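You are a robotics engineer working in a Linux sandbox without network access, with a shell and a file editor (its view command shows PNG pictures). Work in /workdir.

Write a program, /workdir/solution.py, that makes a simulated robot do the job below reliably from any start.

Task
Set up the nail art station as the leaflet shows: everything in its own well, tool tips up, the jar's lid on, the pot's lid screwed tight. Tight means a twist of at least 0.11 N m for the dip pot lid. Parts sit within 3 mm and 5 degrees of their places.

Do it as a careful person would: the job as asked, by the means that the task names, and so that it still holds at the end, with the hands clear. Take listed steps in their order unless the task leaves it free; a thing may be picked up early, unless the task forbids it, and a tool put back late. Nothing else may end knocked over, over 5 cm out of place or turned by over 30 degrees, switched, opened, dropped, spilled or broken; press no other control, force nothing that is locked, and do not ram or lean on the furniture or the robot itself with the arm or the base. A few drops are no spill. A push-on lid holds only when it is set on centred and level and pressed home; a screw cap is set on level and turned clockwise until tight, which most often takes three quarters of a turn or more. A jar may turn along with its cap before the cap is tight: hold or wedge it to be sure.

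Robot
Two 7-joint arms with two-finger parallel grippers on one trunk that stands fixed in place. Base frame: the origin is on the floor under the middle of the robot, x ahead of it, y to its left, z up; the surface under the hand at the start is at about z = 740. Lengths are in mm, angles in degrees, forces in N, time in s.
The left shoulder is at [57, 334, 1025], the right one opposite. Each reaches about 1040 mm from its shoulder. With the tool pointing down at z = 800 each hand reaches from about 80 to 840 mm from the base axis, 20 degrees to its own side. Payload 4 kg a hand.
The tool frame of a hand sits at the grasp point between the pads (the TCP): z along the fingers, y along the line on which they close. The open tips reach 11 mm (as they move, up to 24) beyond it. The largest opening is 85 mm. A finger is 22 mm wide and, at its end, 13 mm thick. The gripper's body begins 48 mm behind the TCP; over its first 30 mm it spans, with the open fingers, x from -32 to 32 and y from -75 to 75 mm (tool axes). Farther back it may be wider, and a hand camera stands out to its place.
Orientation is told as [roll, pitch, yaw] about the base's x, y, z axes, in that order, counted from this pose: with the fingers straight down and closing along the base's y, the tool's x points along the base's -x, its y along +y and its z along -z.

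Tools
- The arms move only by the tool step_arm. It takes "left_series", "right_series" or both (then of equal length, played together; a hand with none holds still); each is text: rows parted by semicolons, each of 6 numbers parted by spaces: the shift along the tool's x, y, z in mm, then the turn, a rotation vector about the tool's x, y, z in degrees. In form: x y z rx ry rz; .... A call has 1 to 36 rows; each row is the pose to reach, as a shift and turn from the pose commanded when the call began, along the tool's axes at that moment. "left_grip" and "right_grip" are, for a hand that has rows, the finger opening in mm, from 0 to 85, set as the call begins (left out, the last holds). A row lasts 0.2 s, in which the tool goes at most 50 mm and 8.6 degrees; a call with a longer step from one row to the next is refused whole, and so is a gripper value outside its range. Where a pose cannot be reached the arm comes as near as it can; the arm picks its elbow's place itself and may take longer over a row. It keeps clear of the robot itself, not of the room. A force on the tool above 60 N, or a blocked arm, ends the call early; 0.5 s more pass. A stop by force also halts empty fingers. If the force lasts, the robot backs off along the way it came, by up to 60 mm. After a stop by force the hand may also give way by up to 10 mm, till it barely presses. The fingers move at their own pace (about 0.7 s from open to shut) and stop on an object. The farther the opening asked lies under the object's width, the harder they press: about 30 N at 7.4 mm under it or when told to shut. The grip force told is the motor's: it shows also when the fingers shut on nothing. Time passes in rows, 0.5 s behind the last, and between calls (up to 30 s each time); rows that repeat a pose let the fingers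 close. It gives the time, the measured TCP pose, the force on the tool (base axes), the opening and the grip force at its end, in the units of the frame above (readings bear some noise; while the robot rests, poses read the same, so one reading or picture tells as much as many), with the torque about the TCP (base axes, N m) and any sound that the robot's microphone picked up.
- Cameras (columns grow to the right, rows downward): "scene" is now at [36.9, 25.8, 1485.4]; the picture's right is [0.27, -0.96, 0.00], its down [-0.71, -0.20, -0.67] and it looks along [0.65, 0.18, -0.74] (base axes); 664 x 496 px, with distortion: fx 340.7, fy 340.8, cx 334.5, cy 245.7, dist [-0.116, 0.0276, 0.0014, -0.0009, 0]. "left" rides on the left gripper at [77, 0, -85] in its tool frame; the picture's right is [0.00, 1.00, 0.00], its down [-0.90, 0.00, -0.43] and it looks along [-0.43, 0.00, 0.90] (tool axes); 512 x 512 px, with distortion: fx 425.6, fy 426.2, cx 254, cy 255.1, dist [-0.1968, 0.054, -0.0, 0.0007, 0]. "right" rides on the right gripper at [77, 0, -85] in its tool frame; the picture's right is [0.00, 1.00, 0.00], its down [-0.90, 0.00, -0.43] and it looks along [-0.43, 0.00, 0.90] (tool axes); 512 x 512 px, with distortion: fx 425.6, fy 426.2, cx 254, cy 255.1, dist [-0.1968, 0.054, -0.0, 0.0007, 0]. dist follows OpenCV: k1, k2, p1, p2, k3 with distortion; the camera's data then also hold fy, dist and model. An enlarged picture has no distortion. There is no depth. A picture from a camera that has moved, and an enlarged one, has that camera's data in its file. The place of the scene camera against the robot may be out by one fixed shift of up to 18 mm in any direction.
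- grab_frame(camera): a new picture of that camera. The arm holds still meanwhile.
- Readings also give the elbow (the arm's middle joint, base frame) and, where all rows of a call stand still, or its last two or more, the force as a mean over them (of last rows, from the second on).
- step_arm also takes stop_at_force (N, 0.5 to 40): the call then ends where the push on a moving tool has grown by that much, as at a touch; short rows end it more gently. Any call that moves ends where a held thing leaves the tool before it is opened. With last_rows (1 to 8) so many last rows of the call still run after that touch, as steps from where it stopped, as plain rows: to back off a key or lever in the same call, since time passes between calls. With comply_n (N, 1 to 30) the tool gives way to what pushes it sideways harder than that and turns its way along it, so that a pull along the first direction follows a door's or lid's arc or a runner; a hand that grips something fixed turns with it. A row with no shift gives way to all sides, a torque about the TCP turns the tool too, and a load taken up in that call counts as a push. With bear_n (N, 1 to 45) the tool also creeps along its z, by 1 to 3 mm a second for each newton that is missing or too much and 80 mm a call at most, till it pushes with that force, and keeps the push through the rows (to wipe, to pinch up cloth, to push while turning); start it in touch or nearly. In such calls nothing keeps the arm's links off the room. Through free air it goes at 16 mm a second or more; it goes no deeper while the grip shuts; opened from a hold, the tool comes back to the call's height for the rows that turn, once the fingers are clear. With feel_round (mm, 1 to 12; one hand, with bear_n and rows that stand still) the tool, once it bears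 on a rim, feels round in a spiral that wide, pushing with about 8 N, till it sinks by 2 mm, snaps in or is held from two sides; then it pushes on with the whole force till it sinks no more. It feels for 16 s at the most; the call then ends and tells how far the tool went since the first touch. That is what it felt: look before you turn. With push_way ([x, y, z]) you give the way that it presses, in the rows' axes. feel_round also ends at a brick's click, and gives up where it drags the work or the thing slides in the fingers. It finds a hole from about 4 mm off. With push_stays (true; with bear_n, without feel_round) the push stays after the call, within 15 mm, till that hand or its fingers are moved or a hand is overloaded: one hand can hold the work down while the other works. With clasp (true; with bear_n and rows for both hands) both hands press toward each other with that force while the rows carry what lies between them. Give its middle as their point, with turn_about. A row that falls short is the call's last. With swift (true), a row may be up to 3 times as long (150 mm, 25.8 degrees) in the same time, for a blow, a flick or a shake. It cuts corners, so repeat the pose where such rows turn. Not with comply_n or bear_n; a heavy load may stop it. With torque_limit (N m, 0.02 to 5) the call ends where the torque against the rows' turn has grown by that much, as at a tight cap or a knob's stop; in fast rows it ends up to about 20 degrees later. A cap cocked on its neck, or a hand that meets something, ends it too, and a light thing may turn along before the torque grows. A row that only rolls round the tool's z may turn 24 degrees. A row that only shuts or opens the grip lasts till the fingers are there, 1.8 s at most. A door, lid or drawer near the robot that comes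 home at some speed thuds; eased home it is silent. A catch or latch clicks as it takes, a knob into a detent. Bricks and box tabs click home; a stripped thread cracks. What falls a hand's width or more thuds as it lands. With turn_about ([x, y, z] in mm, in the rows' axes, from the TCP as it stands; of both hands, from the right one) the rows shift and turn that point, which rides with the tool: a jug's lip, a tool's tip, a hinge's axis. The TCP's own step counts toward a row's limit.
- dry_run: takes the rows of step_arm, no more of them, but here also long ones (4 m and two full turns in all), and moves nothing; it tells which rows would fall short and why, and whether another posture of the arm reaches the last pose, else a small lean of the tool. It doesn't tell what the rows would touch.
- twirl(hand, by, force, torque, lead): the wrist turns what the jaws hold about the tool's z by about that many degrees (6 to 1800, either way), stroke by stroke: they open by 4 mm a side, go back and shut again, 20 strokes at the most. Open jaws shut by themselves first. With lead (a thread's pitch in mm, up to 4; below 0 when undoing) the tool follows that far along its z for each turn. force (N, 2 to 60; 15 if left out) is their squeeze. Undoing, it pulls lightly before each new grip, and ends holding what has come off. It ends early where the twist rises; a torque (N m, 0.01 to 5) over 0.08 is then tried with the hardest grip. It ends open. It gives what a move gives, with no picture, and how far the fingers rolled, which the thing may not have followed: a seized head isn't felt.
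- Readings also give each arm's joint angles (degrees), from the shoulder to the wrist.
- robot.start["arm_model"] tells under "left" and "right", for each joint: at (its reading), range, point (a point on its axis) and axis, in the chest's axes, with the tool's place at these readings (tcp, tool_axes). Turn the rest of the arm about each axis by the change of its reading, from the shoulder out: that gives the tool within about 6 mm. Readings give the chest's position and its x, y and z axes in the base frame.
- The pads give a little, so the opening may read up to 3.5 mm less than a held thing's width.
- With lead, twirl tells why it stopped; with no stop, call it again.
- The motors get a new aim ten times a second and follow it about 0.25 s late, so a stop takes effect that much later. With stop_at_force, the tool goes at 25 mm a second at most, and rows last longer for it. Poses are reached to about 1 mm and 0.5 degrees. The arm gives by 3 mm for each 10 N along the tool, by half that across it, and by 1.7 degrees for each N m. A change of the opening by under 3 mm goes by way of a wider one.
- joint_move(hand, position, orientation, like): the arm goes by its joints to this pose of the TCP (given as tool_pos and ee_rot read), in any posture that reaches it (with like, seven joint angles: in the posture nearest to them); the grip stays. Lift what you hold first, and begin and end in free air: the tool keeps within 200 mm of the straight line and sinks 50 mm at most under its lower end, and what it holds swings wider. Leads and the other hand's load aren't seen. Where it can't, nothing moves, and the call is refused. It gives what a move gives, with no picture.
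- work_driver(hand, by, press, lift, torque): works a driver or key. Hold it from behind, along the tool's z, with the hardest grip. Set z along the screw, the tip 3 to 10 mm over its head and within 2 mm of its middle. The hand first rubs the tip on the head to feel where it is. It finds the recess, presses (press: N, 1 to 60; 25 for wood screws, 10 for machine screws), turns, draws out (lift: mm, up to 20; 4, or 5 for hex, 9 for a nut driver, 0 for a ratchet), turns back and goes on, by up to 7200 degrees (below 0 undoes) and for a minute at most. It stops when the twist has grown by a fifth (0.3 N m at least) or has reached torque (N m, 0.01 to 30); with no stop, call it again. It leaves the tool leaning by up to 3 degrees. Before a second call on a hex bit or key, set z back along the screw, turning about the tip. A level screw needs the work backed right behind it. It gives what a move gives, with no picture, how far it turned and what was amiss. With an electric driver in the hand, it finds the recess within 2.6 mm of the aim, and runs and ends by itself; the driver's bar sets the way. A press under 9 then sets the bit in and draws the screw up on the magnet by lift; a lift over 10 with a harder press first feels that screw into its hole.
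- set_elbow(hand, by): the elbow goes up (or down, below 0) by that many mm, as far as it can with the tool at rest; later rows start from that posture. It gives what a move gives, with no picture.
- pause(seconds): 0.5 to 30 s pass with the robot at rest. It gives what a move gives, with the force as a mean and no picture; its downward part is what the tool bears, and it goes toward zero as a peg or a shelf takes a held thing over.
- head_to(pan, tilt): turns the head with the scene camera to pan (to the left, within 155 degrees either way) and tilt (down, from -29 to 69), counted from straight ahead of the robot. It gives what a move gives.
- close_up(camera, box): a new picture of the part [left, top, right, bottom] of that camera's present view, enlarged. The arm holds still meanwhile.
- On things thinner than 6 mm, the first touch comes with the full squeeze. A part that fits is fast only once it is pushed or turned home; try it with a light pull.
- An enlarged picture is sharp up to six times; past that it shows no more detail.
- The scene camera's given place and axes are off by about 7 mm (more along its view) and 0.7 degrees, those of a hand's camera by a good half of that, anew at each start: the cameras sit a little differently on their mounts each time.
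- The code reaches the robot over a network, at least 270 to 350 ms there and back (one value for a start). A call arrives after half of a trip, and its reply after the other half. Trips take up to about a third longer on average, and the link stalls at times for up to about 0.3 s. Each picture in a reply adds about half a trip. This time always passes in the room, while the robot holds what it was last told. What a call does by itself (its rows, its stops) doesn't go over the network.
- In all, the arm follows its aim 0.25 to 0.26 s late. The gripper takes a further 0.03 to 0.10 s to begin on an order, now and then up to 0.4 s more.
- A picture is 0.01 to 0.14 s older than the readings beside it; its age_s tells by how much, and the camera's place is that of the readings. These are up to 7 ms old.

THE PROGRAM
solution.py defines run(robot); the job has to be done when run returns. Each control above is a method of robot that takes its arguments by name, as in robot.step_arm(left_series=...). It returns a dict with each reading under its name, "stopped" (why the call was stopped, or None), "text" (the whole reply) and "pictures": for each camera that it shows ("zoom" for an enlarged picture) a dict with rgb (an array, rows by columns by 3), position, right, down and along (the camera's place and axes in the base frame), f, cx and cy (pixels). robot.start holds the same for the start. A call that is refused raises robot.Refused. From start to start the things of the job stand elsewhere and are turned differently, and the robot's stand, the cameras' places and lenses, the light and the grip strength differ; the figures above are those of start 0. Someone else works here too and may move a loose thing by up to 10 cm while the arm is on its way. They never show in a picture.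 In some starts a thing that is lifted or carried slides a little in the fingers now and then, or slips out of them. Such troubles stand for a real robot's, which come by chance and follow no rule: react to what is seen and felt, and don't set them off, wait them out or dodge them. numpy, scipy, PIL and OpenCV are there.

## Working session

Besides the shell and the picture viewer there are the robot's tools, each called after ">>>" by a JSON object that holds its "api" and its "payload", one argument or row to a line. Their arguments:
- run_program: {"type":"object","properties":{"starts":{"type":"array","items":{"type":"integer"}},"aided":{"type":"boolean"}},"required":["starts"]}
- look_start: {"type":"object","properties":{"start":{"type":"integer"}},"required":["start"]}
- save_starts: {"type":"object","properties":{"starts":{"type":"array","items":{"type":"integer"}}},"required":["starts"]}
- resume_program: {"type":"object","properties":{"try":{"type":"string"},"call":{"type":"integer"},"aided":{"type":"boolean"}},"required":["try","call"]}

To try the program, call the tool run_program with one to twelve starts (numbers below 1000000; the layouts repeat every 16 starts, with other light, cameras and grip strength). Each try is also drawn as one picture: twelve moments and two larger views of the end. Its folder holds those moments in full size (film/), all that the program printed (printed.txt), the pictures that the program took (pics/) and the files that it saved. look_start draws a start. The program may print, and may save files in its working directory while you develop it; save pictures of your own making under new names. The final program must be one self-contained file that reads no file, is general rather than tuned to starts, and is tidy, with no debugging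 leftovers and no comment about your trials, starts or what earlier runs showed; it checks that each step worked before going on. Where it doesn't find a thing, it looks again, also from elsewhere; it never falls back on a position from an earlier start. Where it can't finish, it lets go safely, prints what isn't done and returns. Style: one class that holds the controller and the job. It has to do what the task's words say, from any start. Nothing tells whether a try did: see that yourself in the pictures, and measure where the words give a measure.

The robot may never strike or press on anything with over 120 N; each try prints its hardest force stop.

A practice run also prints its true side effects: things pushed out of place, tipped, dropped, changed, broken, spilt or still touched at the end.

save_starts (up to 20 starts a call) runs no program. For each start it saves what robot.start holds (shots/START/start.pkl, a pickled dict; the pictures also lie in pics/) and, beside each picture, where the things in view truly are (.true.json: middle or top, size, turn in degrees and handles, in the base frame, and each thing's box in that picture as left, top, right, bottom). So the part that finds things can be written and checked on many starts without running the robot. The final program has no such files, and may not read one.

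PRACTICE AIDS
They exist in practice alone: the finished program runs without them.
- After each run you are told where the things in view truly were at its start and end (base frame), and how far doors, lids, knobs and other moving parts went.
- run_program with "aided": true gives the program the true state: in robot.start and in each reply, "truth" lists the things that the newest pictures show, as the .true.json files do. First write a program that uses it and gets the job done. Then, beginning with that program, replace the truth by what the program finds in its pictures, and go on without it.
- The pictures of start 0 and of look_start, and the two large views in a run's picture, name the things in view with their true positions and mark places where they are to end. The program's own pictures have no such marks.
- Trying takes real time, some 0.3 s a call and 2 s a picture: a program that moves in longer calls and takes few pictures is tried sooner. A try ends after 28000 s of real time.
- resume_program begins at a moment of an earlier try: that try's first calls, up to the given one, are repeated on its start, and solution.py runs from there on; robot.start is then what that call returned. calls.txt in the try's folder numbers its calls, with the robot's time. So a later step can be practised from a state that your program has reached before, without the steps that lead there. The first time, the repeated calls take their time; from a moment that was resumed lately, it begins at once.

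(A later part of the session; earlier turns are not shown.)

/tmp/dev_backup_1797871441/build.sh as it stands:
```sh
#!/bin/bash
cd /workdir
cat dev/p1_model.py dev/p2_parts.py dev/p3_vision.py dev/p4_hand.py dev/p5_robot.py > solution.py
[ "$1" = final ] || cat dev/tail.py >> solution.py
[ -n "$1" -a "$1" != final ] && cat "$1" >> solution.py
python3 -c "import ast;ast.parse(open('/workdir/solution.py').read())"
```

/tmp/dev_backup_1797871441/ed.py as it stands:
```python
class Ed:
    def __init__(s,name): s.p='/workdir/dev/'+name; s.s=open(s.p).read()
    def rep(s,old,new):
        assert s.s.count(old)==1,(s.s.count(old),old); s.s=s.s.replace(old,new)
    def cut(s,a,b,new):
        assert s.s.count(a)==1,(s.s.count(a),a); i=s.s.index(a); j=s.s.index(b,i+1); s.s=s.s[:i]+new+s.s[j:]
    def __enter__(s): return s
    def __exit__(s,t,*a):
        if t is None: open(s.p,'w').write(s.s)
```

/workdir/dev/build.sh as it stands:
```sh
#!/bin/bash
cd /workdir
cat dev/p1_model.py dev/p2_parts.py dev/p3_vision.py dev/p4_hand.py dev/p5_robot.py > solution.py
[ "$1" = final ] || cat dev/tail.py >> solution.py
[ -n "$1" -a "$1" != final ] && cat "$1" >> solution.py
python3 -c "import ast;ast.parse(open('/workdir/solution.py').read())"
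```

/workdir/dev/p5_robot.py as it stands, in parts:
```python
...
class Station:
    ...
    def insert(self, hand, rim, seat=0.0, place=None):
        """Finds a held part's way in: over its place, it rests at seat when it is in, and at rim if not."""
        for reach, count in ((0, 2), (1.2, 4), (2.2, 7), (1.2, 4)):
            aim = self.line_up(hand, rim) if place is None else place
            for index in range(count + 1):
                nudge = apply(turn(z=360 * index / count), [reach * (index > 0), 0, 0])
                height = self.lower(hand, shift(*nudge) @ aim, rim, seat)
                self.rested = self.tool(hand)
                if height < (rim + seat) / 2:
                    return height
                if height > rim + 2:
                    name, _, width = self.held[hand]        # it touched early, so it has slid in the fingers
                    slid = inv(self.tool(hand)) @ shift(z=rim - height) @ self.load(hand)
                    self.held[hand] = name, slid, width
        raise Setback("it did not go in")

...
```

```bash
cd /workdir; for s in 152 126 113 115 117 116 125; do echo "== $s"; grep -E "FAKED|PUT BACK|twirl |lower pot|SETBACK" runs/045_start$s/trace.txt | cut -c1-130; done; echo; sed -n '/FAKED/,$p' runs/045_start123/trace.txt | head -48 | cut -c1-260
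```

```text
== 152
42 t140 r344 SETBACK pot it slipped out of the fingers @play<travel<reach_out<line_up<line_up<insert<put_away
57 t205 r478 SETBACK pot it slipped out of the fingers @play<travel<reach_out<line_up<line_up<insert<put_away
79 t282 r633 lower pot 0.38 [-0.1, 0.1]
101 t327 r684 lower pot lid 5.14 [-0.2, -0.3]
101 t327 r684 FAKED
103 t331 r688 lower pot lid 5.24 [0.2, 0.4]
103 t331 r688 FAKED
105 t335 r693 lower pot lid 5.24 [-0.6, 0.2]
105 t335 r693 FAKED
115 t354 r717 lower pot 0.53 [-0.8, -0.2]
115 t354 r717 PUT BACK True
117 t356 r762 twirl 512.00 the twist at the wrist rose to the torque asked for
== 126
49 t145 r321 lower pot 19.31 [0.2, -1.2]
54 t155 r331 lower pot 0.63 [0.0, -0.8]
94 t246 r461 lower pot lid 5.52 [-0.8, 0.5]
94 t246 r461 FAKED
99 t253 r472 lower pot lid 5.52 [0.2, 0.3]
99 t253 r472 FAKED
104 t260 r483 lower pot lid 5.53 [-1.1, -0.6]
104 t260 r483 FAKED
110 t274 r509 lower pot 0.82 [0.5, -0.8]
110 t274 r509 PUT BACK True
112 t276 r558 twirl 522.00 the twist at the wrist rose to the torque asked for
== 113
47 t141 r341 lower pot 0.34 [-1.1, -0.8]
64 t180 r400 lower pot lid 5.46 [-0.8, -0.1]
64 t180 r400 FAKED
69 t188 r409 lower pot lid 5.55 [0.1, -0.7]
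69 t188 r409 FAKED
71 t191 r413 lower pot lid 5.45 [0.3, 0.1]
71 t191 r413 FAKED
79 t207 r438 lower pot -0.35 [-0.3, 0.3]
79 t207 r438 PUT BACK True
81 t209 r492 twirl 536.00 the twist at the wrist rose to the torque asked for
== 115
50 t155 r376 lower pot 0.52 [-0.0, -0.2]
72 t202 r437 lower pot lid 9.24 [0.4, 0.2]
72 t202 r437 FAKED rim 9.24
74 t204 r510 twirl 661.00 the twist at the wrist rose to the torque asked for
== 117
52 t152 r359 lower pot 1.51 [-0.1, -0.8]
72 t188 r413 lower pot lid 10.00 [-0.0, -0.1]
72 t188 r413 FAKED rim 10.00
74 t190 r478 twirl 609.00 the twist at the wrist rose to the torque asked for
== 116
46 t146 r352 lower pot 0.81 [0.1, -0.6]
67 t186 r408 lower pot lid 8.75 [-1.1, 0.4]
67 t186 r408 FAKED rim 8.75
69 t188 r461 twirl 541.00 the twist at the wrist rose to the torque asked for
== 125
47 t148 r354 lower pot 0.71 [-0.2, -0.2]
62 t179 r402 PUT BACK False
62 t179 r402 SETBACK pot lid FAKED blind @sight_vessel<line_up<line_up<insert<screw<put_away
90 t274 r579 lower pot 1.32 [0.8, 0.2]
107 t315 r626 lower pot lid 5.62 [-0.2, -0.5]
109 t317 r671 twirl 539.00 the twist at the wrist rose to the torque asked for

70 t198 r427 FAKED rim 8.96
   . 71 t200 step r n5 {'bear_n': 6} -> [530.5, 66.7, 843.3] [0.1, 0.7, -136.1] w46.5 F[-0.2, -0.5, 6.6] M[-0.07, 0.0, -0.01] j[28, 54, -26, 64, 23, 66, -10] 
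   . 72 t224 twir r n1 {'hand': 'right', 'by': 1000, 'force': 30, 'torque': 0.2, 'lead': 3.0} -> [530.1, 63.4, 840.3] [-0.2, 0.6, -136.1] w0.0 F[-0.9, 0.2, 0.1] M[0.04, 0.01, 0.01] j[30, 53, -22, 64, 19, 65, -7] the grip shut on nothing
72 t200 r455 twirl 180.00 the grip shut on nothing
   . 73 t226 twir r n1 {'hand': 'right', 'by': -270.0, 'force': 40, 'lead': -3.0} -> [530.1, 63.4, 840.2] [-0.2, 0.6, -136.1] w0.0 F[-0.3, 0.8, 0.2] M[0.01, -0.02, 0.03] j[30, 53, -22, 64, 19, 65, -7] the jaws are shut, and hold nothing
73 t224 r458 twirl 0.00 the jaws are shut, and hold nothing
   . 74 t228 step r n1 {'right_grip': 69.0} -> [530.2, 63.4, 840.5] [-0.2, 0.6, -136.1] w68.9 F[0.3, 0.9, 1.2] M[0.0, 0.01, -0.02] j[30, 53, -22, 64, 19, 65, -7] 
   . 75 t229 step r n4  -> [528.0, 62.1, 940.4] [-0.2, 0.6, -136.0] w68.9 F[-0.3, -0.4, -0.4] M[-0.02, -0.01, -0.01] j[30, 48, -22, 57, 17, 78, -5] 
75 t229 r461 SETBACK pot lid it did not screw down tight @screw<put_away
75 t229 r463 choose pot lid right [-106.0, -0.1, 0.1] cost=26.35 lean=0 back=0.00 more=20 direct=True
   . 76 t234 step r n8 {'right_grip': 67.0} -> [533.4, 68.7, 941.7] [0.3, -0.1, -106.0] w67.3 F[-0.6, -0.3, -0.1] M[0.01, 0.03, 0.02] j[29, 50, -28, 53, 22, 81, 22] 
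77 t234 r468 find pot lid 0.00 0.00 [526.0, 53.9, 773.9]@-0.0 err[2.0, 66.9, 7.9] true@107.0/148
77 t234 r469 find pot lid 0.58 0.60 [525.9, -10.0, 773.9]@-0.0 err[1.9, 3.0, 7.9] true@107.0/148
77 t234 r469 sight pot lid 89.08 [525.9, -10.0, 773.9]@44.0 err[1.9, 3.0, 7.9] true@107.0/148
77 t234 r473 choose pot lid right [-121.0, 0.0, 0.0] cost=45.56 lean=0 back=0.00 more=20 direct=True
   . 78 t242 step r n6 {'right_grip': 67.0} -> [525.2, -10.0, 899.5] [-0.1, -0.1, -120.9] w67.3 F[-0.1, 0.9, 0.0] M[-0.01, 0.04, 0.0] j[22, 44, -25, 72, 19, 68, 12] 
   . 79 t243 step r n4  -> [524.8, -9.0, 822.1] [-0.2, -0.1, -120.8] w67.3 F[0.3, 0.7, -0.1] M[-0.05, -0.04, 0.0] j[22, 50, -24, 77, 22, 58, 9] 
   . 80 t244 step r n1  -> [527.2, -10.6, 824.9] [0.3, 0.2, -121.2] w67.3 F[-1.7, 0.2, -0.3] M[-0.02, 0.01, -0.02] j[22, 49, -24, 77, 22, 57, 9] 
   . 81 t245 step r n1  -> [524.7, -9.5, 823.8] [-0.2, -0.1, -121.2] w67.3 F[0.0, -0.5, 0.3] M[-0.04, 0.01, -0.03] j[22, 50, -24, 77, 22, 58, 9] 
82 t245 r485 find pot lid 0.54 0.54 [527.1, -10.6, 773.9]@0.0 err[3.1, 2.4, 7.9] true@107.0/148
82 t245 r486 find pot lid 0.54 0.54 [527.1, -11.4, 773.9]@0.0 err[3.1, 1.6, 7.9] true@107.0/148
82 t245 r486 sight pot lid 1.35 [527.1, -10.6, 773.9]@44.0 err[3.1, 2.4, 7.9] true@107.0/148
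   . 83 t249 step r n1  -> [527.0, -10.3, 823.7] [-0.2, -0.1, -121.2] w67.3 F[0.7, 0.2, -0.1] M[-0.01, 0.02, -0.02] j[21, 50, -24, 77, 22, 58, 9] 
   . 84 t251 step r n5 {'stop_at_force': 5} -> [527.1, -11.0, 797.8] [0.1, 0.0, -120.9] w67.3 F[0.8, -0.1, 0.2] M[-0.01, 0.01, -0.03] j[22, 52, -24, 78, 23, 55, 9] 
   . 86 t254 step r n1 {'right_grip': 0.0} -> [527.6, -10.7, 798.4] [0.1, 0.1, -120.9] w0.2 F[0.3, 0.5, -1.4] M[0.03, -0.01, 0.01] j[22, 52, -24, 78, 23, 55, 9] 
86 t254 r493 SETBACK pot lid the fingers did not close on it properly @close<close<pick<put_away
   . 87 t255 step r n1 {'right_grip': 12.2} -> [527.6, -10.7, 798.4] [0.1, 0.1, -120.9] w12.3 F[0.4, -0.8, 0.2] M[-0.02, 0.0, 0.02] j[22, 52, -24, 78, 23, 55, 9] 
   . 88 t256 step r n4  -> [527.6, -12.4, 895.0] [0.1, 0.1, -120.9] w12.3 F[-0.2, -0.2, -0.1] M[0.05, 0.0, -0.02] j[21, 45, -26, 73, 19, 67, 11] 
   . 89 t261 step r n14 {'right_grip': 85.0} -> [490.3, 28.2, 952.3] [0.4, 0.0, -45.3] w85.0 F[-0.1, 0.5, -0.2] M[0.03, 0.0, 0.02] j[18, 45, -45, 69, 31, 78, 74] 
   . 91 t268 step r n30 {'right_grip': 85.0} -> [548.7, -58.9, 951.5] [0.3, 0.0, 114.8] w85.0 F[-0.6, 0.2, 0.6] M[-0.02, 0.01, 0.0] j[30, 38, 3, 69, -2, 73, -92] 
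   . 93 t273 step r n17 {'right_grip': 85.0} -> [538.4, -2.8, 969.6] [0.4, 0.1, -145.7] w85.0 F[0.2, 0.5, 0.0] M[0.0, -0.02, 0.05] j[25, 42, -21, 61, 14, 79, -9] 
94 t273 r519 find pot lid 0.31 0.30 [521.5, -10.0, 773.9]@-0.0 err[-7.5, 6.0, 19.9] true@112.0/180
94 t273 r549 round pot lid [527.1, -10.6] True [530.1, -17.8, 762.9]@28.4/13.9 err[1.8, -3.3, 8.7] true@112.0/180
94 t273 r549 SETBACK pot lid no hand can get hold of it @choose<choose<pick<put_away
   . 95 t297 step r n17 {'right_grip': 85.0} -> [493.2, 17.8, 949.2] [0.1, 0.2, -46.1] w85.0 F[0.5, -0.3, 0.6] M[-0.02, 0.01, -0.02] j[17, 45, -44, 70, 30, 77, 75] 
   . 97 t305 step r n30 {'right_grip': 85.0} -> [553.0, -67.9, 950.8] [0.2, 0.1, 113.4] w85.0 F[-0.2, 0.2, 0.3] M[0.01, 0.03, -0.03] j[30, 38, 4, 70, -3, 73, -93] 
   . 99 t310 step r n17 {'right_grip': 85.0} -> [540.1, -12.1, 969.2] [0.0, 0.1, -146.1] w85.0 F[0.8, 0.2, -0.4] M[0.01, -0.02, 0.0] j[24, 41, -19, 63, 12, 78, -8] 
100 t310 r581 find pot lid 0.34 0.35 [534.3, -12.6, 773.9]@-0.0 err[5.3, 3.4, 19.9] true@112.0/180
100 t310 r597 round pot lid [530.8, -19.3] False None [[529.0, -16.0, 761.0], 180]
   . 101 t335 step r n17  -> [457.8, -557.2, 1019.9] [-0.2, 0.0, 179.7] w85.0 F[0.7, -0.7, -0.3] M[0.01, 0.01, 0.0] j[-33, 22, -4, 84, 1, 74, 28] 
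   . 102 t336 head r n1 {'pan': 3, 'tilt': 55} -> [457.8, -557.2, 1019.9] [-0.1, 0.1, 179.8] w85.0 F[-0.5, 0.5, 0.1] M[0.0, 0.0, 0.01] j[-33, 22, -4, 84, 1, 74, 28] 
105 t336 r622 find jar 0.68 0.80 [618.0, 233.8, 739.9]@0.0 err[2.0, -1.2, -0.1] true@159.0/0
105 t336 r627 find pot lid 0.95 0.97 [516.5, -15.4, 773.9]@-0.0 err[-12.5, 0.6, 19.9] true@112.0/180
105 t336 r629 find amber 0.81 0.82 [369.2, -192.9, 739.9]@0.0 err[0.2, 0.1, -0.1] true@-173.0/0
105 t336 r632 find jade 0.91 0.88 [420.2, -370.3, 739.9]@7.9 err[-0.8, -0.3, -0.1] true@178.0/0
105 t336 r634 find cocoa 0.79 0.86 [365.5, 15.9, 739.9]@-0.0 err[1.5, 0.9, -0.1] true@-90.0/0
105 t336 r638 find flat brush 0.83 0.89 [428.5, 315.8, 757.9]@-22.1/90.0 err[4.2, 1.2, -0.1] true@-110.0/90
105 t336 r642 find striping brush 0.87 0.93 [400.3, 239.8, 757.9]@-21.3/90.0 err[3.5, 1.3, -0.1] true@-110.0/90
```

```bash
cd /workdir/runs/045_start123/pics; ls *.png | tr '\n' ' '
```

```text
000_left.png 000_right.png 000_scene.png 006_zoom.png 007_zoom.png 008_zoom.png 011_left.png 014_left.png 016_left.png 019_left.png 022_left.png 027_right.png 030_right.png 032_right.png 035_right.png 038_right.png 042_zoom.png 043_zoom.png 044_zoom.png 048_left.png 051_left.png 055_left.png 059_left.png 070_left.png 075_right.png 078_right.png 082_right.png 085_right.png 098_right.png 104_right.png 107_right.png 113_right.png 115_right.png 118_right.png 121_right.png 123_right.png 125_right.png 129_zoom.png 130_zoom.png 131_zoom.png 134_right.png 136_right.png 138_right.png 140_right.png 144_zoom.png 145_zoom.png 146_zoom.png 150_right.png 152_right.png 154_right.png 158_left.png 160_left.png 162_left.png 166_left.png 169_left.png 171_left.png 175_right.png 177_right.png 179_right.png 183_zoom.png 184_zoom.png 185_zoom.png 188_right.png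 190_right.png 192_right.png 194_right.png 197_right.png 199_right.png 203_left.png 205_left.png 207_left.png 212_right.png 214_right.png 216_right.png 220_zoom.png 221_zoom.png 222_zoom.png 225_left.png 228_left.png 230_left.png 234_right.png 238_right.png 241_right.png 244_right.png 246_right.png 248_right.png 252_zoom.png 253_zoom.png 254_zoom.png 257_left.png 259_left.png 262_left.png 267_right.png 269_right.png 271_right.png 273_right.png 275_right.png 277_right.png 279_right.png 282_right.png 284_right.png 286_right.png 289_left.png 292_left.png 295_left.png 300_left.png 303_right.png 305_right.png 308_right.png 310_right.png 
```

```bash
cd /workdir/dev; python3 - <<'EOF'
from ed import Ed
with Ed('p5_robot.py') as e:
    e.rep('''        """Finds a held part's way in: over its place, it rests at seat when it is in, and at rim if not."""
''','''        """Finds a held part's way in: over its place, it rests at seat when it is in, and at rim if not.

        The place is sighted anew for each round of tries, unless it is given.
        """
''')
EOF
./build.sh final; python3 lint.py; cp ../solution.py final_046.py; diff final_043.py final_046.py
```

```text
unused def __init__
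no doc: ['evidence', '__init__', 'clear_height']
long: [] 1961
904a905,907
> MISHAPS = (Setback, ArithmeticError, LookupError, ValueError)       # the last three come of fits that go astray
> 
> 
925a929
>         self.rested = None      # a hand's pose when its load last rested on something
1502c1506
<         if name not in TOOLS and tilt_of(pose) > 3:
---
>         if name not in TOOLS and tilt_of(pose) > 3 or name in LIDS and LIDS[name][0] not in self.places:
1615c1619
<         self.held[hand] = name, inside, self.width(hand)
---
>         self.held[hand], self.rested = (name, inside, self.width(hand)), self.tool(hand)
1748,1749c1752,1756
<     def insert(self, hand, rim, seat=0.0):
<         """Finds a held part's way in: over its place, it rests at seat when it is in, and at rim if not."""
---
>     def insert(self, hand, rim, seat=0.0, place=None):
>         """Finds a held part's way in: over its place, it rests at seat when it is in, and at rim if not.
> 
>         The place is sighted anew for each round of tries, unless it is given.
>         """
1751c1758
<             place = self.line_up(hand, rim)
---
>             aim = self.line_up(hand, rim) if place is None else place
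1754c1761,1762
<                 height = self.lower(hand, shift(*nudge) @ place, rim, seat)
---
>                 height = self.lower(hand, shift(*nudge) @ aim, rim, seat)
>                 self.rested = self.tool(hand)
1766a1775,1789
>     def put_pot_back(self, hand):
>         """Lowers the pot into its well again if it has come up on the lid in a hand; tells whether it had."""
>         lid, stood, target = self.held[hand], self.last_seen["pot"], self.target("pot")
>         hanging = levelled(self.tool(hand) @ inv(self.rested) @ stood)
>         fit = polish([self.look(hand)], self.models["pot"], hanging, self.blockers("pot"), reach=3, rise=1)
>         if fit.support < 0.5:
>             return False
>         self.held[hand] = "pot", inv(self.tool(hand)) @ fit.pose, lid[2]
>         yaw = bearing((inv(target) @ stood)[:, 0]) - self.askew("pot", stood)
>         self.insert(hand, WELLS["pot"][3], place=target @ turn(z=yaw))
>         self.places["pot"] = self.load(hand)
>         self.seated.add("pot")
>         self.held[hand] = lid
>         return True
> 
1769c1792,1796
<         self.insert(hand, rim=8.4, seat=4.6)
---
>         try:
>             self.insert(hand, rim=8.4, seat=5.3)
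>         except Setback:
>             if "pot" in self.places or not self.put_pot_back(hand):
>                 raise
1879c1906
<             with suppress(Setback):
---
>             with suppress(*MISHAPS):
1892c1919
<         except (Setback, ArithmeticError, LookupError, ValueError) as setback:
---
>         except MISHAPS as setback:
```

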